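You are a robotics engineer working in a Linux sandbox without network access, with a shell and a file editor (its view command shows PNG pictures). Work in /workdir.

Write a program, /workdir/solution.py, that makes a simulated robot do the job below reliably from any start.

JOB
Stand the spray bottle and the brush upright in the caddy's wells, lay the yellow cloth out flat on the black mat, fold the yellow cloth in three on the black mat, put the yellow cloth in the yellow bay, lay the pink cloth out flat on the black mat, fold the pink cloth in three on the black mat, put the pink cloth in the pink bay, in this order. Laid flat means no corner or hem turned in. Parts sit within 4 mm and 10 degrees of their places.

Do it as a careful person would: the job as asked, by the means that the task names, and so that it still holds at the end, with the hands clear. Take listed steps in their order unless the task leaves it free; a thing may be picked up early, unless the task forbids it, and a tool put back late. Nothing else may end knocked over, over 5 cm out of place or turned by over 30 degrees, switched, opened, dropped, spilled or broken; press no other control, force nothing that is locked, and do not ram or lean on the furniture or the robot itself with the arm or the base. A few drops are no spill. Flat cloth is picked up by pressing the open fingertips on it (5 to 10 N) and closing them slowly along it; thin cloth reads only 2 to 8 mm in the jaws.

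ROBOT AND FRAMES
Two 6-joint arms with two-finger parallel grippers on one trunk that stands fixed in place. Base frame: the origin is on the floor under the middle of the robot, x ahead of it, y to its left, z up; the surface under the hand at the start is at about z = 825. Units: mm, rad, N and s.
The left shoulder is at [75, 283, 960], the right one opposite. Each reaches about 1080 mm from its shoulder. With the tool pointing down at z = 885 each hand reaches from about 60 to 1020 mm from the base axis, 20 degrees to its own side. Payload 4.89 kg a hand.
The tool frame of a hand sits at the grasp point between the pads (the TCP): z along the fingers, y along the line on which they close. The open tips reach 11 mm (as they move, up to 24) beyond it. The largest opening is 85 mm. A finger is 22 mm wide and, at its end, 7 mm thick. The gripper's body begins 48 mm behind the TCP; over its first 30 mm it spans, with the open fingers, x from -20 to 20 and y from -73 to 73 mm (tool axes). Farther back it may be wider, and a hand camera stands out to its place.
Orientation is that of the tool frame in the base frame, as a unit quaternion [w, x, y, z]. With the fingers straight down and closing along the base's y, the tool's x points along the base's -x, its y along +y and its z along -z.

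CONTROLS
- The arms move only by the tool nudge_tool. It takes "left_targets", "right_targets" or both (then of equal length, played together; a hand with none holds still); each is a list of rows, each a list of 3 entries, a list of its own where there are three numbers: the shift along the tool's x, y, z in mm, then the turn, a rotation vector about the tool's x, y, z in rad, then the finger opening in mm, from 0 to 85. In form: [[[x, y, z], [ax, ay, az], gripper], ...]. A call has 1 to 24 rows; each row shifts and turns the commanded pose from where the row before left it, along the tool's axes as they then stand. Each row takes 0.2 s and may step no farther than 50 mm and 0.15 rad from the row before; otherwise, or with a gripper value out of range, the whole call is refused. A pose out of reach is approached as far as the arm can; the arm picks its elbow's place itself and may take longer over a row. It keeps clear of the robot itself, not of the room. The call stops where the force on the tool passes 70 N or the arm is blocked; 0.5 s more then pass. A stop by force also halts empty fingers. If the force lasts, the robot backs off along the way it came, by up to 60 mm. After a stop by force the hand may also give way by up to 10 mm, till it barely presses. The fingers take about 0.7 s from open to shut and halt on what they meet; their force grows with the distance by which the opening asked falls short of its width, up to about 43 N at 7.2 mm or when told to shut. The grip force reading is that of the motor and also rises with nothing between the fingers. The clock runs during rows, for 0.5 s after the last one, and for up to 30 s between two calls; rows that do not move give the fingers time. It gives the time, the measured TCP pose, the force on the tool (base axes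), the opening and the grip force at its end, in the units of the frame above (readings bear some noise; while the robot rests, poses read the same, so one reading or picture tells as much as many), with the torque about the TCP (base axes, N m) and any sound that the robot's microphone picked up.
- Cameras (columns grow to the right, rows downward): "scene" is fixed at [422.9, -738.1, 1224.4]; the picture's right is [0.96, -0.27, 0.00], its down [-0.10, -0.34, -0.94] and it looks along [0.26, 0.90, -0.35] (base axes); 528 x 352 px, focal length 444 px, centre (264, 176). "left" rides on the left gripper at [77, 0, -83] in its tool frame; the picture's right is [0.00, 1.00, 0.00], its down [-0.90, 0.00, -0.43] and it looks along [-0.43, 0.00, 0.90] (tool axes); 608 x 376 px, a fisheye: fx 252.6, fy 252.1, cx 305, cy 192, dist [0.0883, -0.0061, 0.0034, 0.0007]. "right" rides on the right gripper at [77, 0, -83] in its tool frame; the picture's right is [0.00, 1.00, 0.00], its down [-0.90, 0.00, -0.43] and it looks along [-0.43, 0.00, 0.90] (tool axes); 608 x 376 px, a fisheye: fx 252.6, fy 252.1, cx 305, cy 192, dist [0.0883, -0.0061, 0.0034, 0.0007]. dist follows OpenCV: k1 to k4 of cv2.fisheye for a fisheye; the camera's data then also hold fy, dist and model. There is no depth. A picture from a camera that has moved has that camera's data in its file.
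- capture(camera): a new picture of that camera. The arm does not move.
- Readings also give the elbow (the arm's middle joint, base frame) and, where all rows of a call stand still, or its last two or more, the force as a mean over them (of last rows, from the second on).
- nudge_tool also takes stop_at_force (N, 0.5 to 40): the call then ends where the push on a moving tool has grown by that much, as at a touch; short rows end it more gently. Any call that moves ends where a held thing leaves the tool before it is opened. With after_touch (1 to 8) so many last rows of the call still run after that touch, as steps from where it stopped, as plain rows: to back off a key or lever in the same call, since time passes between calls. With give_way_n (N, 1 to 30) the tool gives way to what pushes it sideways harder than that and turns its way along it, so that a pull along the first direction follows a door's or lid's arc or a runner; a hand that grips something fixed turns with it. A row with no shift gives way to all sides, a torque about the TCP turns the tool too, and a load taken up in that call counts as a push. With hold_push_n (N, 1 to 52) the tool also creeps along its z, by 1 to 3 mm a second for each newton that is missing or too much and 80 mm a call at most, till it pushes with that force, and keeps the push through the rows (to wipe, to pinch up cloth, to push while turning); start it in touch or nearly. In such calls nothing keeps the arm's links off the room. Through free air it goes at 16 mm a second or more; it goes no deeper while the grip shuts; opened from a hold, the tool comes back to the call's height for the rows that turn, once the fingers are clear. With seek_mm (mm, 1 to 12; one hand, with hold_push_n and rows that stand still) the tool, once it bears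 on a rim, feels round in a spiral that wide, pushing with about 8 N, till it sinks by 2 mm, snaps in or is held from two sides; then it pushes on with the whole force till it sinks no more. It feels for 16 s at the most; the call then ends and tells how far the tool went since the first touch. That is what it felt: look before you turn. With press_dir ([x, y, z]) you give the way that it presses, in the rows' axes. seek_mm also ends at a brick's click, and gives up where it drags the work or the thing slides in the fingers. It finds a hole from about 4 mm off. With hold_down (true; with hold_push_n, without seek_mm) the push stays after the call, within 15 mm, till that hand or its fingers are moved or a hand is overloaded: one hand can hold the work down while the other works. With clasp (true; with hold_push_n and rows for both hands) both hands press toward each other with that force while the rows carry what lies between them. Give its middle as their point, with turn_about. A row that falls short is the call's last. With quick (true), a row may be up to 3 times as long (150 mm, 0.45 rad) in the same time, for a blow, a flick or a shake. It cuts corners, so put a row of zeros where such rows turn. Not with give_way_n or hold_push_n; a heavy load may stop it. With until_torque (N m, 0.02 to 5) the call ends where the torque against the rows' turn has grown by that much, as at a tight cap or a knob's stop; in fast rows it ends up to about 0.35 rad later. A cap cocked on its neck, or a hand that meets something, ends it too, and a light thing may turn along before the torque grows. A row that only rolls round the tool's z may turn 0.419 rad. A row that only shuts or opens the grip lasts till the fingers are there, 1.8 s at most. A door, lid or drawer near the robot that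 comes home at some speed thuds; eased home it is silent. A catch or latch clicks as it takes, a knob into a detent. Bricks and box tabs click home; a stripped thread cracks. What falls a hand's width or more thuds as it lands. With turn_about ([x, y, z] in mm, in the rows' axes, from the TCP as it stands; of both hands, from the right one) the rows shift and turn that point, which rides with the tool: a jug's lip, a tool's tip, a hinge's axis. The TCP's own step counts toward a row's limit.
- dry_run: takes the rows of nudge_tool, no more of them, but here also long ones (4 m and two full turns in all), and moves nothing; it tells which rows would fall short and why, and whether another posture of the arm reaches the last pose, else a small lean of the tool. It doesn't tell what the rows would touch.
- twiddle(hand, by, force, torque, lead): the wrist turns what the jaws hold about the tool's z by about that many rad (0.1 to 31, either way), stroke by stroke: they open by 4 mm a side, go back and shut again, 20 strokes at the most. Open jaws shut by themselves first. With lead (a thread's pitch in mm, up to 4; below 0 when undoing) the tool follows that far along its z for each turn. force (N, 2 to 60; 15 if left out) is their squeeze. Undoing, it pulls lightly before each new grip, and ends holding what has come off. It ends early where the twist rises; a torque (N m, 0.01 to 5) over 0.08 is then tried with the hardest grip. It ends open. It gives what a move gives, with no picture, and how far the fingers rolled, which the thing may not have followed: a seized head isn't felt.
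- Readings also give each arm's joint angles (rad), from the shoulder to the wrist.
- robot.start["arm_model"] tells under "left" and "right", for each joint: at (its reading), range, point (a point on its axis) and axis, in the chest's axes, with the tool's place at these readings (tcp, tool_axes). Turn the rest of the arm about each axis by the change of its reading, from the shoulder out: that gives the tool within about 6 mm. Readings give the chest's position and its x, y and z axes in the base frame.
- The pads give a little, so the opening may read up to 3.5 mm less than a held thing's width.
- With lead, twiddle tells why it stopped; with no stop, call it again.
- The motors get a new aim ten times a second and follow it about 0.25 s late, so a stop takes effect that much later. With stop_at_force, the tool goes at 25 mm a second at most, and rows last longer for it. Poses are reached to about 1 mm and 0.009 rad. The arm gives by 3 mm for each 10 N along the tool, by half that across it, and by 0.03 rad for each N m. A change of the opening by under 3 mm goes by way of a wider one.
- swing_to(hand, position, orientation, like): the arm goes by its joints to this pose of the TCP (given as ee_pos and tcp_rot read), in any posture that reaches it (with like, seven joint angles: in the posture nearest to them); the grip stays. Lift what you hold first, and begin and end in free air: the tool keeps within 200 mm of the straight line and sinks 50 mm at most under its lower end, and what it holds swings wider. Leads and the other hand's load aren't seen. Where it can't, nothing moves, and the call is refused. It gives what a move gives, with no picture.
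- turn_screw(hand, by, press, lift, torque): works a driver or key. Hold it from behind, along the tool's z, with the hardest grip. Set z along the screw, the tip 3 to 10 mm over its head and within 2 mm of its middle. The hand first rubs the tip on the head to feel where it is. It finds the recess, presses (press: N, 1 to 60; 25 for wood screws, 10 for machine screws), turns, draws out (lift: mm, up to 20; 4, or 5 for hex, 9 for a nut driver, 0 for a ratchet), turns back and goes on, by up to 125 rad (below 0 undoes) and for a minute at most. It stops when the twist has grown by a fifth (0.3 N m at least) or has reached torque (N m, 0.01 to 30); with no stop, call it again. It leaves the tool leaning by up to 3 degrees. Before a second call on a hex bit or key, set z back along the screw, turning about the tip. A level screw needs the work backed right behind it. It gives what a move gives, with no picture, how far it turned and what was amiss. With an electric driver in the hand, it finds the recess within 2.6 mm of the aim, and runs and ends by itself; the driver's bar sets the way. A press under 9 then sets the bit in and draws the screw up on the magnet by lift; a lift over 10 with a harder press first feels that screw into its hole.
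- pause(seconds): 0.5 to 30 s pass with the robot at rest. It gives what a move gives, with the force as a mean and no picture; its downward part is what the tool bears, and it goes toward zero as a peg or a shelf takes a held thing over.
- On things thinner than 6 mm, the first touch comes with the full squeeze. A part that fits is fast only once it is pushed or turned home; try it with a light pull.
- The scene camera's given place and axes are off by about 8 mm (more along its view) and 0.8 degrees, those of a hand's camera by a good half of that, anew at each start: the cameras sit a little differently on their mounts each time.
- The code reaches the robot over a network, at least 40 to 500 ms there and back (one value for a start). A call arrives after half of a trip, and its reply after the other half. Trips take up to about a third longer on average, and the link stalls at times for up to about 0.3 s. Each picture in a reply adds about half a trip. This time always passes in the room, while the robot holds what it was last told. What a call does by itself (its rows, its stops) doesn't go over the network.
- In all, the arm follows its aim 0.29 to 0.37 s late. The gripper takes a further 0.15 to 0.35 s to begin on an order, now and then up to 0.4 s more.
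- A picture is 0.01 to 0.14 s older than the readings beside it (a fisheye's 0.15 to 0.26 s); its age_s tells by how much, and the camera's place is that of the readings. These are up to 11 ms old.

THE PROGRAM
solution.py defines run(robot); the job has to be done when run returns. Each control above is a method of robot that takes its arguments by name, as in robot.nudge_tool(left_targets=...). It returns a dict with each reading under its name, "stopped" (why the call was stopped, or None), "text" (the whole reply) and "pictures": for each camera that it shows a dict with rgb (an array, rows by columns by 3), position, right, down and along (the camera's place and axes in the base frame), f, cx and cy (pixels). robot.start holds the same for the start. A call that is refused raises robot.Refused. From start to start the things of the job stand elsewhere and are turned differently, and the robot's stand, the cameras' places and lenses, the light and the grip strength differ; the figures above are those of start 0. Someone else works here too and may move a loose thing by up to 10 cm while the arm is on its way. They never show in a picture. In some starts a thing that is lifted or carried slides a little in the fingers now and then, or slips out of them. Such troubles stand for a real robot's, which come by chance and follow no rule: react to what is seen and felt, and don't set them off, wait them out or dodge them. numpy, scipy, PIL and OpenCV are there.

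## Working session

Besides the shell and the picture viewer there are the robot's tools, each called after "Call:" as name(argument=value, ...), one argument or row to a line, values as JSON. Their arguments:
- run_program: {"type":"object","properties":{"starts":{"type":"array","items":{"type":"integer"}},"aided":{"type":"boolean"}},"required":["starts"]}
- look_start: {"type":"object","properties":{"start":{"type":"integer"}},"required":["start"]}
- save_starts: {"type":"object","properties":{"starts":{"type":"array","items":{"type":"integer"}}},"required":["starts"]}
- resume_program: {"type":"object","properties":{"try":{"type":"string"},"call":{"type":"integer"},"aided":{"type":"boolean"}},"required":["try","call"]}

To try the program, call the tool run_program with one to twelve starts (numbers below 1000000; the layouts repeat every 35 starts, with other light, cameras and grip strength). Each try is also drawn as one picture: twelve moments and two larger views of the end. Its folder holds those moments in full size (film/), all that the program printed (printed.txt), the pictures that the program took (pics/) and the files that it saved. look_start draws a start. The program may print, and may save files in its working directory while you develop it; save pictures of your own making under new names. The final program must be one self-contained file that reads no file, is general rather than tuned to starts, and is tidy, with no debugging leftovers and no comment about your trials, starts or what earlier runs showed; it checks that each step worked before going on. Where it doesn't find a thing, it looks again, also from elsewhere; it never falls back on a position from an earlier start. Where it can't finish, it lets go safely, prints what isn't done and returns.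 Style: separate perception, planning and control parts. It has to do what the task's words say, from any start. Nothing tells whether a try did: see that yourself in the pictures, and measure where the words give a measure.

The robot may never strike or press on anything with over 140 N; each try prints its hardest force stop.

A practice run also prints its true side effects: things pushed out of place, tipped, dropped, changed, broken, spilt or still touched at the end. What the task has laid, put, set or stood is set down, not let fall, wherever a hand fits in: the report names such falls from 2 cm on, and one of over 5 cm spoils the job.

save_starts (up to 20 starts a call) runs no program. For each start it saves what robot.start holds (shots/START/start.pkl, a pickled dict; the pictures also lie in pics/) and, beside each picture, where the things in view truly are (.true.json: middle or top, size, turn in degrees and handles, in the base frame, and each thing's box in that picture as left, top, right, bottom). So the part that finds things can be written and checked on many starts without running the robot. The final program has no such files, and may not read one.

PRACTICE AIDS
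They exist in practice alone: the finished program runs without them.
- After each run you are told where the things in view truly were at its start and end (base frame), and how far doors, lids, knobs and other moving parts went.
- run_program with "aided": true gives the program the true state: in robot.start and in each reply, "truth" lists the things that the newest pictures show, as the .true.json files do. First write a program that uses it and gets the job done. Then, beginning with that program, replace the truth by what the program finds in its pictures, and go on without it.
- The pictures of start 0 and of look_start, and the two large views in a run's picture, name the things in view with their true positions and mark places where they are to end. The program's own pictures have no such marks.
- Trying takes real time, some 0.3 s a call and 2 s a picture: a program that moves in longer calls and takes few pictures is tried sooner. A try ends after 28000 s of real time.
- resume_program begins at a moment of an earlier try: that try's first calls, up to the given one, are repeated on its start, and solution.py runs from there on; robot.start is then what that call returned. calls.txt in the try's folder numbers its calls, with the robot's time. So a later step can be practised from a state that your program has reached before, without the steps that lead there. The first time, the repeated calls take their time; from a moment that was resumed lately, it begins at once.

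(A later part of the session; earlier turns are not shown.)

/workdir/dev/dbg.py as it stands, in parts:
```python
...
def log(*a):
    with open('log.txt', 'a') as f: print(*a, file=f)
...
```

Call:
run_program(
  starts=[7,42,77,112,147,182,217,252,287,322,357,392],
  aided=true,
)

```text
start 7: the program ran to its end; ended at 477 s after 187 calls; force stops 0; side effects: none; picture: runs/014_start7/film.png
truly, at the start (base frame, mm): screen spray bottle middle [775.0, 413.0, 882.0], turned -171.0 degrees; dusting brush middle [800.0, 310.0, 867.0], turned -35.0 degrees; yellow cloth middle [748.0, 250.0, 841.0]; black mat top [541.0, 42.0, 827.0], turned -135.0 degrees; yellow bay top [749.0, -93.0, 829.0], turned -45.0 degrees; pink cloth middle [907.0, 97.0, 846.0]; pink bay top [834.0, -177.0, 829.0], turned -45.0 degrees; cleaning caddy middle [774.0, -152.0, 841.0], turned -45.0 degrees; folded blue t-shirt middle [572.0, 528.0, 771.0], turned -44.0 degrees; folded blue t-shirt middle [567.0, 528.0, 750.0], turned -46.0 degrees
truly, at the end (base frame, mm): screen spray bottle middle [775.0, 413.0, 882.0], turned -171.0 degrees; dusting brush middle [800.0, 310.0, 867.0], turned -35.0 degrees; yellow cloth middle [670.0, 228.0, 842.0]; black mat top [541.0, 42.0, 827.0], turned -135.0 degrees; yellow bay top [749.0, -93.0, 829.0], turned -45.0 degrees; pink cloth middle [907.0, 97.0, 846.0]; pink bay top [834.0, -177.0, 829.0], turned -45.0 degrees; cleaning caddy middle [774.0, -152.0, 841.0], turned -45.0 degrees; folded blue t-shirt middle [572.0, 528.0, 771.0], turned -44.0 degrees; folded blue t-shirt middle [567.0, 528.0, 750.0], turned -46.0 degrees

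start 42: the program ran to its end; ended at 475 s after 220 calls; force stops 0; side effects: none; picture: runs/014_start42/film.png
truly, at the start (base frame, mm): screen spray bottle middle [775.0, 413.0, 882.0], turned -171.0 degrees; dusting brush middle [800.0, 310.0, 867.0], turned -35.0 degrees; yellow cloth middle [748.0, 250.0, 841.0]; black mat top [541.0, 42.0, 827.0], turned -135.0 degrees; yellow bay top [749.0, -92.0, 829.0], turned -45.0 degrees; pink cloth middle [907.0, 97.0, 846.0]; pink bay top [834.0, -177.0, 829.0], turned -45.0 degrees; cleaning caddy middle [774.0, -152.0, 841.0], turned -45.0 degrees; folded blue t-shirt middle [572.0, 528.0, 771.0], turned -44.0 degrees
truly, at the end (base frame, mm): screen spray bottle middle [775.0, 413.0, 882.0], turned -171.0 degrees; dusting brush middle [800.0, 310.0, 867.0], turned -35.0 degrees; yellow cloth middle [682.0, 22.0, 838.0]; black mat top [541.0, 42.0, 827.0], turned -135.0 degrees; yellow bay top [749.0, -92.0, 829.0], turned -45.0 degrees; pink cloth middle [907.0, 97.0, 846.0]; pink bay top [834.0, -177.0, 829.0], turned -45.0 degrees; cleaning caddy middle [774.0, -152.0, 841.0], turned -45.0 degrees

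start 77: the program ran to its end; ended at 533 s after 232 calls; force stops 0; side effects: none; picture: runs/014_start77/film.png
truly, at the start (base frame, mm): screen spray bottle middle [775.0, 413.0, 882.0], turned -171.0 degrees; dusting brush middle [800.0, 310.0, 867.0], turned -35.0 degrees; yellow cloth middle [748.0, 250.0, 841.0]; black mat top [541.0, 42.0, 827.0], turned -135.0 degrees; yellow bay top [749.0, -92.0, 829.0], turned -45.0 degrees; pink cloth middle [907.0, 97.0, 846.0]; pink bay top [834.0, -177.0, 829.0], turned -45.0 degrees; cleaning caddy middle [774.0, -152.0, 841.0], turned -45.0 degrees
truly, at the end (base frame, mm): screen spray bottle middle [775.0, 413.0, 882.0], turned -171.0 degrees; dusting brush middle [800.0, 310.0, 867.0], turned -35.0 degrees; yellow cloth middle [685.0, 134.0, 837.0]; black mat top [541.0, 42.0, 827.0], turned -135.0 degrees; yellow bay top [749.0, -92.0, 829.0], turned -45.0 degrees; pink cloth middle [907.0, 97.0, 846.0]; pink bay top [834.0, -177.0, 829.0], turned -45.0 degrees; folded blue t-shirt middle [572.0, 528.0, 771.0], turned -44.0 degrees; cleaning caddy middle [774.0, -152.0, 841.0], turned -45.0 degrees; folded blue t-shirt middle [567.0, 528.0, 750.0], turned -46.0 degrees

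start 112: the program ran to its end; ended at 393 s after 171 calls; force stops 0; side effects: none; picture: runs/014_start112/film.png
truly, at the start (base frame, mm): screen spray bottle middle [775.0, 413.0, 882.0], turned -171.0 degrees; dusting brush middle [800.0, 310.0, 867.0], turned -35.0 degrees; yellow cloth middle [748.0, 250.0, 841.0]; black mat top [541.0, 42.0, 827.0], turned -135.0 degrees; yellow bay top [749.0, -92.0, 829.0], turned -45.0 degrees; pink cloth middle [907.0, 97.0, 846.0]; pink bay top [834.0, -177.0, 829.0], turned -45.0 degrees; cleaning caddy middle [774.0, -152.0, 841.0], turned -45.0 degrees; folded blue t-shirt middle [572.0, 528.0, 771.0], turned -44.0 degrees; folded blue t-shirt middle [567.0, 528.0, 750.0], turned -46.0 degrees; orange t-shirt middle [342.0, 894.0, 742.0]
truly, at the end (base frame, mm): screen spray bottle middle [775.0, 413.0, 882.0], turned -171.0 degrees; dusting brush middle [800.0, 310.0, 867.0], turned -35.0 degrees; yellow cloth middle [506.0, 7.0, 847.0]; black mat top [541.0, 42.0, 827.0], turned -135.0 degrees; yellow bay top [749.0, -92.0, 829.0], turned -45.0 degrees; pink cloth middle [907.0, 97.0, 846.0]; pink bay top [834.0, -177.0, 829.0], turned -45.0 degrees

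start 147: the program ran to its end; ended at 329 s after 137 calls; force stops 0; side effects: none; picture: runs/014_start147/film.png
truly, at the start (base frame, mm): screen spray bottle middle [775.0, 413.0, 882.0], turned -171.0 degrees; dusting brush middle [800.0, 310.0, 867.0], turned -35.0 degrees; yellow cloth middle [748.0, 250.0, 841.0]; black mat top [541.0, 42.0, 827.0], turned -135.0 degrees; yellow bay top [749.0, -92.0, 829.0], turned -45.0 degrees; pink cloth middle [907.0, 97.0, 846.0]; pink bay top [834.0, -177.0, 829.0], turned -45.0 degrees; folded blue t-shirt middle [572.0, 528.0, 771.0], turned -44.0 degrees; folded blue t-shirt middle [567.0, 528.0, 750.0], turned -46.0 degrees; cleaning caddy middle [774.0, -152.0, 841.0], turned -45.0 degrees
truly, at the end (base frame, mm): screen spray bottle middle [775.0, 413.0, 882.0], turned -171.0 degrees; dusting brush middle [800.0, 310.0, 867.0], turned -35.0 degrees; yellow cloth middle [432.0, 36.0, 843.0]; black mat top [541.0, 42.0, 827.0], turned -135.0 degrees; yellow bay top [749.0, -92.0, 829.0], turned -45.0 degrees; pink cloth middle [907.0, 97.0, 846.0]; pink bay top [834.0, -177.0, 829.0], turned -45.0 degrees; cleaning caddy middle [774.0, -152.0, 841.0], turned -45.0 degrees

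start 182: the program ran to its end; ended at 284 s after 125 calls; force stops 0; side effects: yellow cloth is still touched; picture: runs/014_start182/film.png
truly, at the start (base frame, mm): screen spray bottle middle [775.0, 413.0, 882.0], turned -171.0 degrees; dusting brush middle [800.0, 310.0, 867.0], turned -35.0 degrees; yellow cloth middle [748.0, 250.0, 841.0]; black mat top [541.0, 42.0, 827.0], turned -135.0 degrees; yellow bay top [749.0, -93.0, 829.0], turned -45.0 degrees; pink cloth middle [907.0, 97.0, 846.0]; pink bay top [834.0, -177.0, 829.0], turned -45.0 degrees; folded blue t-shirt middle [572.0, 528.0, 771.0], turned -44.0 degrees; folded blue t-shirt middle [567.0, 528.0, 750.0], turned -46.0 degrees; cleaning caddy middle [774.0, -152.0, 841.0], turned -45.0 degrees
truly, at the end (base frame, mm): screen spray bottle middle [775.0, 413.0, 882.0], turned -171.0 degrees; dusting brush middle [800.0, 310.0, 867.0], turned -35.0 degrees; yellow cloth middle [530.0, -114.0, 840.0]; black mat top [541.0, 42.0, 827.0], turned -135.0 degrees; yellow bay top [749.0, -93.0, 829.0], turned -45.0 degrees; pink cloth middle [907.0, 97.0, 846.0]; pink bay top [834.0, -177.0, 829.0], turned -45.0 degrees; cleaning caddy middle [774.0, -152.0, 841.0], turned -45.0 degrees

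start 217: the program ran to its end; ended at 386 s after 158 calls; force stops 0; side effects: none; picture: runs/014_start217/film.png
truly, at the start (base frame, mm): screen spray bottle middle [775.0, 413.0, 882.0], turned -171.0 degrees; dusting brush middle [800.0, 310.0, 867.0], turned -35.0 degrees; yellow cloth middle [748.0, 250.0, 841.0]; black mat top [541.0, 42.0, 827.0], turned -135.0 degrees; yellow bay top [749.0, -93.0, 829.0], turned -45.0 degrees; pink cloth middle [907.0, 97.0, 846.0]; pink bay top [834.0, -177.0, 829.0], turned -45.0 degrees; cleaning caddy middle [774.0, -152.0, 841.0], turned -45.0 degrees; folded blue t-shirt middle [572.0, 528.0, 771.0], turned -44.0 degrees; orange t-shirt middle [342.0, 894.0, 742.0]; folded blue t-shirt middle [567.0, 528.0, 750.0], turned -46.0 degrees
truly, at the end (base frame, mm): screen spray bottle middle [775.0, 413.0, 882.0], turned -171.0 degrees; dusting brush middle [800.0, 310.0, 867.0], turned -35.0 degrees; yellow cloth middle [631.0, 186.0, 839.0]; black mat top [541.0, 42.0, 827.0], turned -135.0 degrees; yellow bay top [749.0, -93.0, 829.0], turned -45.0 degrees; pink cloth middle [907.0, 97.0, 846.0]; pink bay top [834.0, -177.0, 829.0], turned -45.0 degrees; folded blue t-shirt middle [572.0, 528.0, 771.0], turned -44.0 degrees; folded blue t-shirt middle [567.0, 528.0, 750.0], turned -46.0 degrees; cleaning caddy middle [774.0, -152.0, 841.0], turned -45.0 degrees

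start 252: the program ran to its end; ended at 255 s after 138 calls; force stops 0; side effects: none; picture: runs/014_start252/film.png
truly, at the start (base frame, mm): screen spray bottle middle [775.0, 413.0, 882.0], turned -171.0 degrees; dusting brush middle [800.0, 310.0, 867.0], turned -35.0 degrees; yellow cloth middle [748.0, 250.0, 841.0]; black mat top [541.0, 42.0, 827.0], turned -135.0 degrees; yellow bay top [749.0, -92.0, 829.0], turned -45.0 degrees; pink cloth middle [907.0, 97.0, 846.0]; pink bay top [834.0, -177.0, 829.0], turned -45.0 degrees; cleaning caddy middle [774.0, -152.0, 841.0], turned -45.0 degrees; folded blue t-shirt middle [572.0, 528.0, 771.0], turned -44.0 degrees; folded blue t-shirt middle [567.0, 528.0, 750.0], turned -46.0 degrees
truly, at the end (base frame, mm): screen spray bottle middle [775.0, 413.0, 882.0], turned -171.0 degrees; dusting brush middle [800.0, 310.0, 867.0], turned -35.0 degrees; yellow cloth middle [548.0, 57.0, 831.0]; black mat top [541.0, 42.0, 827.0], turned -135.0 degrees; yellow bay top [749.0, -92.0, 829.0], turned -45.0 degrees; pink cloth middle [907.0, 97.0, 846.0]; pink bay top [834.0, -177.0, 829.0], turned -45.0 degrees; cleaning caddy middle [774.0, -152.0, 841.0], turned -45.0 degrees

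start 287: the program ran to its end; ended at 309 s after 140 calls; force stops 0; side effects: none; picture: runs/014_start287/film.png
truly, at the start (base frame, mm): screen spray bottle middle [775.0, 413.0, 882.0], turned -171.0 degrees; dusting brush middle [800.0, 310.0, 867.0], turned -35.0 degrees; yellow cloth middle [748.0, 250.0, 841.0]; black mat top [541.0, 42.0, 827.0], turned -135.0 degrees; yellow bay top [749.0, -92.0, 829.0], turned -45.0 degrees; pink cloth middle [907.0, 97.0, 846.0]; pink bay top [834.0, -177.0, 829.0], turned -45.0 degrees; cleaning caddy middle [774.0, -152.0, 841.0], turned -45.0 degrees; folded blue t-shirt middle [572.0, 528.0, 771.0], turned -44.0 degrees; folded blue t-shirt middle [567.0, 528.0, 750.0], turned -46.0 degrees
truly, at the end (base frame, mm): screen spray bottle middle [775.0, 413.0, 882.0], turned -171.0 degrees; dusting brush middle [800.0, 310.0, 867.0], turned -35.0 degrees; yellow cloth middle [625.0, 140.0, 842.0]; black mat top [541.0, 42.0, 827.0], turned -135.0 degrees; yellow bay top [749.0, -92.0, 829.0], turned -45.0 degrees; pink cloth middle [907.0, 97.0, 846.0]; pink bay top [834.0, -177.0, 829.0], turned -45.0 degrees; cleaning caddy middle [774.0, -152.0, 841.0], turned -45.0 degrees; folded blue t-shirt middle [572.0, 528.0, 771.0], turned -44.0 degrees; folded blue t-shirt middle [567.0, 528.0, 750.0], turned -46.0 degrees

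start 322: the program ran to its end; ended at 350 s after 148 calls; force stops 0; side effects: none; picture: runs/014_start322/film.png
truly, at the start (base frame, mm): screen spray bottle middle [775.0, 413.0, 882.0], turned -171.0 degrees; dusting brush middle [800.0, 310.0, 867.0], turned -35.0 degrees; yellow cloth middle [748.0, 250.0, 841.0]; black mat top [541.0, 42.0, 827.0], turned -135.0 degrees; yellow bay top [749.0, -92.0, 829.0], turned -45.0 degrees; pink cloth middle [907.0, 97.0, 846.0]; pink bay top [834.0, -177.0, 829.0], turned -45.0 degrees; folded blue t-shirt middle [572.0, 528.0, 771.0], turned -44.0 degrees; cleaning caddy middle [774.0, -152.0, 841.0], turned -45.0 degrees; folded blue t-shirt middle [567.0, 528.0, 750.0], turned -46.0 degrees
truly, at the end (base frame, mm): screen spray bottle middle [775.0, 413.0, 882.0], turned -171.0 degrees; dusting brush middle [800.0, 310.0, 867.0], turned -35.0 degrees; yellow cloth middle [591.0, 63.0, 832.0]; black mat top [541.0, 42.0, 827.0], turned -135.0 degrees; yellow bay top [749.0, -92.0, 829.0], turned -45.0 degrees; pink cloth middle [907.0, 97.0, 846.0]; cleaning caddy middle [774.0, -152.0, 841.0], turned -45.0 degrees; folded blue t-shirt middle [572.0, 528.0, 771.0], turned -44.0 degrees; folded blue t-shirt middle [567.0, 528.0, 750.0], turned -46.0 degrees

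start 357: the program ran to its end; ended at 363 s after 155 calls; force stops 0; side effects: none; picture: runs/014_start357/film.png
truly, at the start (base frame, mm): screen spray bottle middle [775.0, 413.0, 882.0], turned -171.0 degrees; dusting brush middle [800.0, 310.0, 867.0], turned -35.0 degrees; yellow cloth middle [748.0, 250.0, 841.0]; black mat top [541.0, 42.0, 827.0], turned -135.0 degrees; yellow bay top [749.0, -92.0, 829.0], turned -45.0 degrees; pink cloth middle [907.0, 97.0, 846.0]; pink bay top [834.0, -177.0, 829.0], turned -45.0 degrees; cleaning caddy middle [774.0, -152.0, 841.0], turned -45.0 degrees; folded blue t-shirt middle [572.0, 528.0, 771.0], turned -44.0 degrees; folded blue t-shirt middle [567.0, 528.0, 750.0], turned -46.0 degrees
truly, at the end (base frame, mm): screen spray bottle middle [775.0, 413.0, 882.0], turned -171.0 degrees; dusting brush middle [800.0, 310.0, 867.0], turned -35.0 degrees; yellow cloth middle [571.0, 63.0, 839.0]; black mat top [541.0, 42.0, 827.0], turned -135.0 degrees; yellow bay top [749.0, -92.0, 829.0], turned -45.0 degrees; pink cloth middle [907.0, 97.0, 846.0]; pink bay top [834.0, -177.0, 829.0], turned -45.0 degrees; cleaning caddy middle [774.0, -152.0, 841.0], turned -45.0 degrees

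start 392: the program ran to its end; ended at 277 s after 149 calls; force stops 0; side effects: none; picture: runs/014_start392/film.png
truly, at the start (base frame, mm): screen spray bottle middle [775.0, 413.0, 882.0], turned -171.0 degrees; dusting brush middle [800.0, 310.0, 867.0], turned -35.0 degrees; yellow cloth middle [748.0, 250.0, 841.0]; black mat top [541.0, 42.0, 827.0], turned -135.0 degrees; yellow bay top [749.0, -93.0, 829.0], turned -45.0 degrees; pink cloth middle [907.0, 97.0, 846.0]; pink bay top [834.0, -177.0, 829.0], turned -45.0 degrees; folded blue t-shirt middle [572.0, 528.0, 771.0], turned -44.0 degrees; folded blue t-shirt middle [567.0, 528.0, 750.0], turned -46.0 degrees
truly, at the end (base frame, mm): screen spray bottle middle [775.0, 413.0, 882.0], turned -171.0 degrees; dusting brush middle [800.0, 310.0, 867.0], turned -35.0 degrees; yellow cloth middle [554.0, 48.0, 832.0]; black mat top [541.0, 42.0, 827.0], turned -135.0 degrees; yellow bay top [749.0, -93.0, 829.0], turned -45.0 degrees; pink cloth middle [907.0, 97.0, 846.0]; pink bay top [834.0, -177.0, 829.0], turned -45.0 degrees; cleaning caddy middle [774.0, -152.0, 841.0], turned -45.0 degrees
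```

```bash
cd /workdir; cat > dev/logs.sh <<'E'
#!/bin/bash
for d in $(ls -d runs/$1_start* | sort -t t -k3 -n); do echo -n "== ${d#*start}: "; grep -v 'CAL\|^cal\|lvl\|^view\| shut\|SLIDE\| trailed' $d/log.txt | sed 's/wall [0-9]*//; s/^\( [a-z]* [0-9]*\) *t [0-9.]*/\1/; s/array//g; s/np.float64//g; s/\.\([] ,]\)/\1/g; s/  */ /g; s/\[ /[/g' | cut -c1-${2:-80} | tr '\n' ';'; echo; done
E
chmod +x dev/logs.sh; dev/logs.sh 014
```

```text
== 7: VARIANT 3 yellow;ONE [-77 277] 0.66 0.0; pinched l w2.4 ;SECOND [-66 125] 0.92 [-1 -0] 28.0; pinched r w0.0 ;RETRY right 0.6 1; pinched r w1.8 ; !! GAP -12 t 85.9; !! GAP -9 t 89.3; taut 154 l w2.4 r w1.8 ;ONE [-116 106] 0.8 0.0; pinched l w2.6 ;ONE [-67 67] 0.9 0.0; pinched l w2.9 ;ONE [-55 44] 0.4 0.0; pinched l w3.7 ;SECOND [74 56] 0.5 [0 1] 0.0; pinched r w2.4 ; taut 208 l w3.7 r w2.4 ;ONE [-127 82] 0.76 0.0; pinched l w1.0 ; !! SHORT stopped in row 13 (left hand): the held thing left the tool; the comma;stopped in row 13 (left hand): the held thing left the tool; the commanded pose ;ONE [-60 0] 0.42 0.0; pinched l w2.5 ;FAILED the yellow cloth would not lie flat;end t 476.2 ;
== 42: VARIANT 3 yellow;ONE [-77 277] 0.65 0.0; pinched l w3.5 ;SECOND [-62 93] 0.65 [-1 -0] 14.0; pinched r w0.0 ;RETRY right 0.39 1; pinched r w1.9 ; taut 160 l w2.9 r w1.9 ;HEM [(([-117, 112]), (0.81)), (([-88, -85]), (0.66))] [-1 -0]; pinched l w2.9 r w3.0 ; taut 188 l w2.9 r w3.0 ;BOX [-11 -6] [242 243] -4.1 [17, 9, 2, 3] [4, 0, 92, 71] 14.5;BOX [-12 -5] [244 242] -4.4 [16, 7, 2, 2] [3, 0, 94, 83] 14.0;BOX [-10 -5] [246 246] -4.4 [13, 10, 0, 3] [32, 0, 88, 85] 14.8;HEM [(([-104, 104]), (0.85)), (([101, 90]), (0.89))] [0 1]; pinched l w2.7 r w1.4 ; taut 186 l w2.7 r w1.4 ;BOX [-6 10] [248 238] -4.7 [15, 4, -4, 14] [22, 88, 94, 50] 13.9;BOX [-5 11] [248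 248] -5.4 [15, 3, 2, 4] [16, 86, 95, 70] 13.6;BOX [-5 10] [248 248] -5.6 [16, 3, 2, 3] [16, 85, 95, 72] 13.6;HEM [(([109, 103]), (0.96)), (([88, -103]), (0.86))] [0 1]; pinched l w0.0 r w2.9 ;RETRY left 0.64 1; pinched l w2.1 ; taut 178 l w2.1 r w2.9 ;BOX [-4 17] [250 233] -4.6 [24, 6, 4, 27] [66, 33, 93, 18] 24.6;BOX [-4 9] [249 245] -3.1 [3, 14, 1, 19] [88, 40, 93, 31] 17.0;BOX [1 4] [236 236] -6.0 [8, -1, 4, 4] [0, 11, 92, 54] 7.0;ONE [107 90] 0.92 0.0; pinched l w2.3 ;SECOND [62 100] 0.46 [0 1] 0.0; pinched r w2.3 ; taut 159 l w2.3 r w2.3 ;ONE [-79 115] 0.88 0.0; pinched l w2.2 ;SECOND [-67 84] 0.49 [-1 -0] 14.0; !! SHORT stopped in row 2 (right hand): the held thing left the tool; the comma;stopped in row 2 (right hand): the held thing left the tool; the commanded pose ; pinched r w0.0 ;RETRY right 0.23 0;SECOND [-88 87] 0.6 [-1 -0] 14.0; pinched r w1.3 ; !! SHORT stopped in row 6 (right hand): the held thing left the tool; the comma;stopped in row 6 (right hand): the held thing left the tool; the commanded pose ; taut 179 l w2.2 r w0.0 ;FAILED the yellow cloth would not lie flat;end t 474.5 ;
== 77: VARIANT 3 yellow;ONE [-77 277] 0.66 0.0; pinched l w2.6 ;SECOND [-67 112] 0.95 [-1 -0] 14.0; pinched r w0.0 ;RETRY right 0.68 1; pinched r w2.4 ; taut 155 l w2.6 r w2.4 ;BOX [-35 -5] [230 239] 4.4 [1, 5, 9, 23] [50, 76, 28, 6] 17.5;BOX [-5 -5] [238 244] 2.6 [2, 2, 9, 16] [74, 86, 74, 10] 13.4;BOX [-4 -6] [242 244] 1.0 [1, 5, -1, 15] [83, 84, 95, 11] 13.3;HEM [(([95, 101]), (0.96)), (([96, -103]), (0.85))] [0 1]; pinched l w1.2 r w3.0 ; !! SHORT stopped in row 14 (left hand): the held thing left the tool; the comma;stopped in row 14 (left hand): the held thing left the tool; the commanded pose ;ONE [-36 -126] 0.5 0.0; pinched l w2.5 ;SECOND [27 30] 0.76 [-1 -0] 0.0; pinched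 r w0.4 ;RETRY right 0.58 1; pinched r w0.0 ;SECOND [-14 102] 0.69 [0 1] 14.0; pinched r w2.7 ; taut 163 l w2.5 r w2.7 ;ONE [63 -60] 0.94 0.0; pinched l w0.0 ;RETRY left 0.62 1; pinched l w2.5 ;ONE [27 115] 0.66 0.0; pinched l w2.9 ;ONE [-4 261] 0.47 0.0; pinched l w2.7 ;FAILED the yellow cloth would not lie flat;end t 533.1 ;
== 112: VARIANT 1 pink;ONE [-75 276] 0.68 0.0; pinched l w2.9 ;SECOND [-95 126] 0.89 [-1 -0] 28.0; pinched r w0.0 ;RETRY right 0.66 1; pinched r w2.8 ; !! GAP -2 t 80.2; !! GAP 4 t 83.5; taut 157 l w2.9 r w2.2 ;BOX [-27 8] [241 242] 8.0 [-4, 7, 5, 25] [76, 83, 89, 6] 18.9;BOX [-5 7] [245 243] 4.0 [-1, 4, 0, 14] [76, 89, 88, 8] 12.9;BOX [-3 6] [246 246] 4.2 [-1, 3, 1, 13] [81, 87, 92, 10] 11.7;HEM [(([92, 117]), (0.92)), (([105, -88]), (0.88))] [0 1]; pinched l w0.3 r w2.4 ;RETRY left 0.63 1; pinched l w2.9 ; taut 176 l w2.9 r w2.4 ;BOX [-5 20] [251 224] -3.7 [35, 0, 5, 21] [9, 82, 95, 8] 26.4;BOX [-2 16] [249 232] -2.0 [28, 3, 3, 14] [6, 85, 95, 14] 21.8;BOX [0 16] [249 240] -0.1 [24, 2, 3, 13] [8, 87, 92, 13] 19.1;HEM [(([104, 115]), (0.93)), (([102, -86]), (0.87))] [0 1]; pinched l w2.9 r w1.5 ; !! SHORT stopped in row 16 (right hand): the held thing left the tool; the comm;stopped in row 16 (right hand): the held thing left the tool; the commanded pose;ONE [-122 -135] 0.33 0.0; pinched l w3.2 ;ONE [-110 88] 0.47 0.0; pinched l w3.1 ;SECOND [53 77] 0.84 [0 1] 0.0; pinched r w3.6 ; taut 176 l w3.1 r w3.3 ;ONE [86 -20] 0.94 0.0; pinched l w1.7 ; !! SHORT stopped in row 10 (left hand): the held thing left the tool; the comma;stopped in row 10 (left hand): the held thing left the tool; the commanded pose ;FAILED the yellow cloth would not lie flat;end t 392.6 ;
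== 147: VARIANT 1 pink;ONE [-76 277] 0.69 0.0; pinched l w2.4 ;SECOND [-75 105] 0.96 [-1 -0] 14.0; pinched r w2.2 ; taut 157 l w2.4 r w2.2 ;HEM [(([-113, 98]), (0.87)), (([77, 92]), (0.97))] [0 1]; pinched l w2.3 r w1.5 ; taut 191 l w2.3 r w0.5 ;ONE [-66 -70] 0.34 0.0; pinched l w3.7 ;ONE [-30 92] 0.99 0.0; pinched l w2.6 ;SECOND [-6 47] 0.46 [0 1] 0.0; pinched r w2.1 ; taut 207 l w2.6 r w2.1 ;ONE [-85 39] 0.48 0.0; pinched l w1.0 ; !! SHORT stopped in row 14 (left hand): the held thing left the tool; the comma;stopped in row 14 (left hand): the held thing left the tool; the commanded pose ;HEM [(([-65, 28]), (0.77)), (([106, 48]), (0.81))] [0 1]; pinched l w3.0 r w1.3 ; !! GAP -4 t 308.5; !! SHORT stopped in row 15 (right hand): the held thing left the tool; the comm;stopped in row 15 (right hand): the held thing left the tool; the commanded pose; !! GAP 3 t 312.1; !! GAP -26 t 313.2;FAILED the yellow cloth would not lie flat;end t 328.5 ;
== 182: VARIANT 1 yellow;ONE [-77 277] 0.68 0.0; pinched l w2.5 ;SECOND [-60 97] 0.55 [-1 -0] 14.0; pinched r w2.6 ; taut 144 l w2.9 r w2.6 ; !! GAP 6 t 78.8; !! GAP 6 t 80.5;HEM [(([-114, 104]), (0.95)), (([61, 105]), (0.96))] [0 1]; pinched l w2.6 r w1.7 ; taut 190 l w2.6 r w1.7 ; !! SHORT stopped in row 2 (right hand): the held thing left the tool; the comma;stopped in row 2 (right hand): the held thing left the tool; the commanded pose ;ONE [-103 -103] 0.4 0.0; pinched l w3.0 ;HEM [(([-11, 259]), (0.86)), (([55, 121]), (0.94))] [0 1]; !! GAP 9 t 177.4; !! GAP 9 t 180.8; pinched l w2.9 r w0.2 ;RETRY right 0.55 1; pinched r w2.2 ; !! GAP 3 t 193.9; !! GAP 10 t 197.2; taut 171 l w2.4 r w2.2 ;HEM [(([106, 118]), (0.91)), (([74, -80]), (0.82))] [0 1]; pinched l w1.5 r w2.4 ; !! SHORT stopped in row 13 (left hand): the held thing left the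 tool; the comma;stopped in row 13 (left hand): the held thing left the tool; the commanded pose ;ONE [83 -65] 0.75 0.0; pinched l w0.0 ;RETRY left 0.52 1; pinched l w0.0 ;FAILED the yellow cloth would not lie flat;end t 283.6 ;
== 217: VARIANT 1 pink;ONE [-77 276] 0.71 0.0; pinched l w2.3 ;SECOND [-68 97] 0.83 [-1 -0] 14.0; pinched r w1.7 ; taut 167 l w2.3 r w0.0 ;ONE [60 77] 0.36 0.0; pinched l w4.5 ;ONE [-90 70] 0.51 0.0; pinched l w2.0 ;SECOND [-20 67] 0.46 [-1 -0] 14.0; pinched r w2.5 ; taut 197 l w2.0 r w2.5 ;ONE [-68 99] 0.47 0.0; pinched l w2.5 ;SECOND [-12 26] 0.69 [0 1] 0.0; pinched r w1.5 ; taut 240 l w1.5 r w1.5 ;ONE [-125 93] 0.38 0.0; pinched l w3.1 ;ONE [-40 251] 0.36 0.0; pinched l w2.3 ;FAILED the yellow cloth would not lie flat;end t 385.5 ;
== 252: VARIANT 1 pink;ONE [-76 276] 0.69 0.0; pinched l w2.4 ;SECOND [-63 103] 0.96 [-1 -0] 14.0; pinched r w0.0 ;RETRY right 0.69 1; pinched r w2.1 ; taut 156 l w1.8 r w2.1 ;HEM [(([-114, 99]), (0.99)), (([-119, -103]), (0.84))] [-1 -0]; pinched l w2.6 r w1.7 ; taut 187 l w2.6 r w1.7 ;BOX [-5 -4] [243 248] -0.4 [-1, 7, 1, 12] [98, 92, 97, 72] 9.8;BOX [-4 -4] [247 248] -0.5 [1, 3, 2, 4] [98, 90, 89, 92] 2.7;FLAT t 137.2 ; pinched l w2.9 r w2.6 ; flipped l w2.9 r w2.6 ;FOLDED [35 -4] [158 247] -0.8 6.4; pinched l w2.3 r w2.4 ; flipped l w2.3 r w2.4 ;FOLDED [-6 -3] [91 254] -1.4 2.4; pinched l w2.9 ; pinched l w2.4 ; pinched l w2.5 ;end t 255.3 ;
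== 287: VARIANT 3 pink;ONE [-77 275] 0.7 0.0; pinched l w2.3 ;SECOND [5 37] 0.93 [0 1] 0.0; pinched r w2.9 ; taut 221 l w2.9 r w2.9 ;HEM [(([-122, 124]), (0.97)), (([-10, -29]), (0.99))] [-1 -0]; pinched l w2.6 r w2.2 ; taut 168 l w2.6 r w2.2 ;HEM [(([-121, 105]), (0.95)), (([47, 103]), (0.93))] [0 1]; pinched l w2.4 r w2.3 ; taut 157 l w2.4 r w2.3 ;HEM [(([-88, 112]), (0.83)), (([99, 111]), (0.82))] [0 1]; pinched l w3.0 r w1.4 ; taut 168 l w3.0 r w0.1 ;ONE [-70 -45] 0.3 0.0; pinched l w7.8 ;ONE [-96 67] 0.68 0.0; pinched l w2.8 ;FAILED the yellow cloth would not lie flat;end t 309.2 ;
== 322: VARIANT 1 yellow;ONE [-77 276] 0.66 0.0; pinched l w2.5 ;SECOND [-92 92] 0.94 [-1 -0] 14.0; pinched r w1.0 ; taut 166 l w2.5 r w1.0 ;BOX [-10 17] [243 246] 5.2 [-1, 3, 7, 20] [81, 87, 47, 2] 14.5;BOX [-5 9] [244 245] 2.9 [-3, 5, 8, 15] [95, 86, 90, 5] 10.9;BOX [0 12] [240 243] 1.8 [-3, 4, 4, 13] [88, 87, 75, 4] 9.1;HEM [(([91, 119]), (0.76)), (([103, -83]), (0.88))] [0 1]; pinched l w1.6 r w2.3 ; !! SHORT stopped in row 10 (left hand): the held thing left the tool; the comma;stopped in row 10 (left hand): the held thing left the tool; the commanded pose ;ONE [109 -14] 0.37 0.0; pinched l w3.4 ;ONE [23 38] 0.65 0.0; pinched l w0.2 ;RETRY left 0.84 1; pinched l w0.1 ;HEM [(([-2, 248]), (0.58)), (([29, 42]), (0.82))] [-1 -0]; pinched l w3.5 r w2.5 ; taut 232 l w3.4 r w2.5 ;ONE [-84 146] 0.72 0.0; pinched l w0.0 ;RETRY left 0.67 1; pinched l w1.3 ;SECOND [20 45] 0.47 [0 1] 0.0; pinched r w2.7 ; taut 211 l w1.3 r w2.7 ;FAILED the yellow cloth would not lie flat;end t 348.7 ;
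== 357: VARIANT 1 pink;ONE [-76 276] 0.65 0.0; pinched l w2.6 ;SECOND [38 40] 0.57 [-1 -0] 0.0; pinched r w2.5 ; taut 236 l w2.6 r w2.5 ;ONE [31 7] 0.97 0.0; pinched l w1.2 ; !! SHORT stopped in row 1 (left hand): the held thing left the tool; the comman;stopped in row 1 (left hand): the held thing left the tool; the commanded pose i;ONE [66 17] 0.58 0.0; pinched l w3.1 ;SECOND [70 117] 0.61 [-1 -0] 0.0; pinched r w2.3 ; !! GAP 9 t 192.6; taut 180 l w2.9 r w2.0 ;ONE [-91 -79] 0.32 0.0; pinched l w0.0 ;RETRY left 0.39 1; pinched l w1.7 ;ONE [10 130] 0.41 0.0; pinched l w2.2 ;SECOND [51 77] 0.48 [0 1] 0.0; pinched r w3.0 ; taut 237 l w2.2 r w3.0 ;ONE [-17 -13] 0.61 0.0; pinched l w0.6 ;RETRY left 0.7 1; pinched l w1.6 ; !! SHORT stopped in row 12 (left hand): the held thing left the tool; the comma;stopped in row 12 (left hand): the held thing left the tool; the commanded pose ;FAILED the yellow cloth would not lie flat;end t 362.8 ;
== 392: VARIANT 3 yellow;ONE [-76 277] 0.7 0.0; pinched l w2.3 ;SECOND [-69 89] 0.91 [-1 -0] 14.0; pinched r w0.5 ;RETRY right 0.58 1; pinched r w2.4 ; taut 157 l w2.3 r w2.4 ;HEM [(([-123, 96]), (0.9)), (([-123, -106]), (0.79))] [-1 -0]; pinched l w3.1 r w0.1 ;RETRY right 0.56 1; pinched r w2.7 ; taut 181 l w3.1 r w2.7 ;BOX [-8 -8] [243 247] -0.9 [0, 19, 0, 6] [95, 82, 97, 70] 19.2;BOX [-5 -10] [247 248] -0.4 [2, 3, 2, 3] [99, 85, 97, 89] 2.6;FLAT t 156.6 ; pinched l w2.4 r w2.5 ; flipped l w2.4 r w2.5 ;FOLDED [33 -7] [166 252] -2.3 7.2; pinched l w2.6 r w2.5 ; flipped l w2.6 r w2.5 ;FOLDED [-6 -4] [90 256] -1.8 7.6; pinched l w3.0 ; pinched l w2.7 ; pinched l w3.3 ;end t 277.0 ;
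```

```bash
cd /workdir; cat > dev/pinchstat.py <<'E'
import glob,re,sys
rows=[]
for d in sorted(glob.glob('runs/%s_start*'%sys.argv[1])):
    lv={'l':[],'r':[]}; tag=''; shut={}
    for l in open(d+'/log.txt'):
        w=l.split()
        if not w: continue
        if w[0] in('ONE','SECOND','HEM','RETRY','FLAT','FOLDED'): tag=w[0]; tr=re.findall(r'0\.\d\d?\b',l)
        if w[0]=='lvl': lv[w[1]].append((float(w[3]),int(w[5]),float(w[7]),float(w[9])))
        if w[0]=='shut': shut=dict(re.findall(r'([lr]) w([\d.]+)',l))
        if w[0]=='pinched':
            for h,x in re.findall(r'([lr]) w([\d.]+)',l):
                rows.append((tag,h,float(shut[h]),float(x),lv[h],d.split('start')[1],tr[0 if h=='l' or len(tr)<2 or tag!='HEM' else 1] if tr else '')); lv[h]=[]
for r in sorted(rows,key=lambda r:(r[0],r[3])):
    if r[0] in sys.argv[2:]: print(r[0][:3],r[1],r[6],'w',r[2],r[3],'| t0 %.0f'%r[4][0][0],' '.join('(t%.0f q%d F%.0f z%.1f)'%x for x in r[4][1:]))
E
python3 dev/pinchstat.py 014 HEM SECOND FLAT FOLDED
```

```text
FLA l  w 2.4 2.4 | t0 1 (t7 q100 F8 z0.9) (t9 q158 F6 z1.1) (t17 q176 F8 z0.7)
FLA r  w 2.5 2.5 | t0 -3 (t-7 q-55 F9 z1.4) (t-5 q-86 F8 z1.5) (t-5 q-95 F8 z1.5)
FLA r  w 2.6 2.6 | t0 3 (t1 q-112 F8 z1.3)
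FLA l  w 2.9 2.9 | t0 0 (t6 q168 F7 z1.0)
FOL l 0.8 w 2.3 2.3 | t0 4 (t3 q-179 F8 z1.3)
FOL r 0.8 w 2.4 2.4 | t0 0 (t1 q127 F8 z1.2)
FOL l  w 4.0 2.4 | t0 1 (t-3 q-54 F10 z2.6)
FOL l  w 2.5 2.5 | t0 0 (t-4 q-73 F10 z2.8)
FOL r  w 2.5 2.5 | t0 -1 (t2 q218 F10 z1.0) (t8 q211 F7 z1.0) (t14 q173 F8 z0.9)
FOL l  w 2.6 2.6 | t0 -1 (t-3 q-181 F8 z1.2) (t-3 q-243 F10 z1.1) (t-16 q-183 F8 z0.9)
FOL l  w 3.5 2.7 | t0 0 (t-0 q-11 F6 z3.7)
FOL l  w 2.9 2.9 | t0 1 (t-4 q-103 F10 z3.0)
FOL l  w 6.8 3.0 | t0 1 (t-6 q-112 F10 z2.8) (t-6 q-84 F8 z3.0) (t-11 q-85 F8 z2.9)
FOL l  w 6.3 3.3 | t0 1 (t-4 q-81 F10 z2.9)
HEM l 0.96 w 0.0 0.0 | t0 3 (t4 q-85 F10 z1.2)
HEM r 0.79 w 0.1 0.1 | t0 0 (t0 q99 F10 z1.3) (t0 q28 F6 z1.3)
HEM r 0.94 w 0.7 0.2 | t0 3 (t0 q-2 F8 z1.2)
HEM l 0.92 w 1.2 0.3 | t0 4 (t3 q-59 F9 z1.1)
HEM l 0.96 w 1.2 1.2 | t0 0 (t2 q-29 F9 z1.3)
HEM r 0.81 w 1.3 1.3 | t0 2 (t0 q-48 F8 z1.0)
HEM r 0.82 w 1.4 1.4 | t0 2 (t-8 q-104 F8 z1.4) (t-8 q-92 F8 z1.4) (t-8 q-41 F7 z1.4)
HEM r 0.89 w 1.4 1.4 | t0 0 (t-4 q-20 F7 z1.2) (t-4 q-20 F8 z1.2)
HEM r 0.87 w 1.9 1.5 | t0 4 (t2 q-15 F11 z1.0)
HEM r 0.97 w 1.5 1.5 | t0 2 (t-3 q-31 F10 z1.1)
HEM l 0.91 w 2.2 1.5 | t0 -0 (t3 q-31 F8 z1.4)
HEM l 0.76 w 1.6 1.6 | t0 -0 (t7 q68 F8 z1.4)
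HEM r 0.96 w 1.7 1.7 | t0 2 (t-1 q35 F11 z1.1)
HEM r 0.84 w 2.3 1.7 | t0 -4 (t-1 q147 F10 z1.1)
HEM r 0.99 w 2.2 2.2 | t0 3 (t-1 q26 F5 z-1.1)
HEM l 0.87 w 2.3 2.3 | t0 4 (t4 q31 F10 z0.9)
HEM r 0.93 w 2.8 2.3 | t0 0 (t-4 q-91 F7 z1.4) (t-4 q-82 F8 z1.4)
HEM r 0.88 w 2.3 2.3 | t0 2 (t2 q-22 F10 z1.3)
HEM r 0.88 w 2.4 2.4 | t0 0 (t-2 q-39 F9 z1.0)
HEM r 0.82 w 2.4 2.4 | t0 6 (t2 q-126 F8 z1.2)
HEM l 0.95 w 2.4 2.4 | t0 2 (t2 q35 F8 z1.0) (t2 q45 F8 z1.0)
HEM r 0.82 w 2.6 2.5 | t0 -2 (t-13 q-120 F8 z1.2)
HEM l 0.95 w 2.6 2.6 | t0 -0 (t2 q53 F9 z1.0)
HEM l 0.99 w 2.6 2.6 | t0 2 (t2 q-14 F9 z1.1)
HEM l 0.97 w 2.6 2.6 | t0 -2 (t0 q-13 F8 z1.2)
HEM l 0.85 w 2.7 2.7 | t0 -4 (t0 q106 F8 z1.0) (t2 q35 F7 z1.1)
HEM l 0.93 w 2.9 2.9 | t0 0 (t1 q3 F7 z1.1)
HEM l 0.86 w 2.9 2.9 | t0 -5 (t-0 q71 F9 z-1.2)
HEM l 0.81 w 2.9 2.9 | t0 -2 (t0 q31 F10 z1.3) (t0 q31 F10 z1.3) (t0 q89 F8 z1.3)
HEM r 0.86 w 3.1 2.9 | t0 4 (t0 q-86 F9 z1.1)
HEM l 0.77 w 3.0 3.0 | t0 1 (t-1 q-154 F7 z4.2)
HEM l 0.83 w 3.0 3.0 | t0 -2 (t0 q32 F9 z1.0) (t0 q10 F7 z1.1) (t0 q47 F7 z1.1)
HEM r 0.66 w 7.4 3.0 | t0 -0 (t-8 q-169 F9 z0.8) (t-17 q-150 F7 z0.6) (t-16 q-93 F7 z0.6)
HEM r 0.85 w 3.0 3.0 | t0 -0 (t-0 q-76 F9 z1.1)
HEM l 0.9 w 3.1 3.1 | t0 -2 (t0 q15 F10 z1.0) (t-2 q22 F9 z1.1)
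HEM l 0.58 w 3.5 3.5 | t0 -0 (t-4 q-197 F8 z0.7)
SEC r 0.89 w 0.0 0.0 | t0 -4 (t0 q12 F10 z1.3)
SEC r 0.96 w 0.0 0.0 | t0 -0 (t0 q100 F9 z1.3)
SEC r 0.65 w 0.0 0.0 | t0 -1 (t-10 q-122 F8 z1.8) (t-10 q-116 F8 z1.8) (t-13 q-51 F8 z1.8)
SEC r 0.49 w 0.0 0.0 | t0 2 (t6 q177 F9 z1.5) (t7 q161 F8 z1.5) (t12 q87 F9 z1.4)
SEC r 0.92 w 0.0 0.0 | t0 -2 (t-3 q13 F10 z1.3)
SEC r 0.95 w 0.0 0.0 | t0 3 (t2 q51 F9 z1.1)
SEC r 0.76 w 0.4 0.4 | t0 -3 (t5 q163 F9 z2.1) (t12 q172 F9 z2.1) (t22 q106 F9 z2.1)
SEC r 0.91 w 0.5 0.5 | t0 -1 (t0 q136 F8 z1.4) (t6 q-70 F9 z1.4)
SEC r 0.94 w 2.0 1.0 | t0 0 (t2 q42 F10 z1.3)
SEC r 0.6 w 1.3 1.3 | t0 7 (t0 q-79 F8 z1.6)
SEC r 0.69 w 1.9 1.5 | t0 1 (t8 q153 F9 z1.6)
SEC r 0.83 w 1.7 1.7 | t0 -0 (t-0 q78 F7 z1.1)
SEC r 0.46 w 2.1 2.1 | t0 3 (t-6 q-103 F8 z1.5)
SEC r 0.96 w 4.0 2.2 | t0 -0 (t-5 q-154 F7 z2.4)
SEC r 0.61 w 2.3 2.3 | t0 4 (t-3 q-186 F9 z1.8)
SEC r 0.46 w 4.5 2.3 | t0 2 (t-4 q-78 F8 z1.5)
SEC r 0.5 w 4.5 2.4 | t0 1 (t4 q210 F11 z1.6) (t10 q132 F9 z1.6) (t12 q145 F9 z1.6)
SEC r 0.46 w 2.5 2.5 | t0 -3 (t-10 q-241 F7 z3.1)
SEC r 0.57 w 2.5 2.5 | t0 3 (t3 q78 F9 z1.0)
SEC r 0.55 w 2.6 2.6 | t0 6 (t-2 q-14 F8 z1.3)
SEC r 0.47 w 3.2 2.7 | t0 -2 (t1 q102 F8 z1.9)
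SEC r 0.69 w 5.1 2.7 | t0 3 (t6 q225 F9 z4.2) (t14 q173 F8 z4.0) (t23 q181 F7 z3.9)
SEC r 0.93 w 3.1 2.9 | t0 4 (t6 q64 F8 z2.0)
SEC r 0.48 w 3.0 3.0 | t0 -4 (t-4 q-51 F10 z1.2)
SEC r 0.84 w 5.8 3.6 | t0 4 (t8 q35 F5 z3.1)
```

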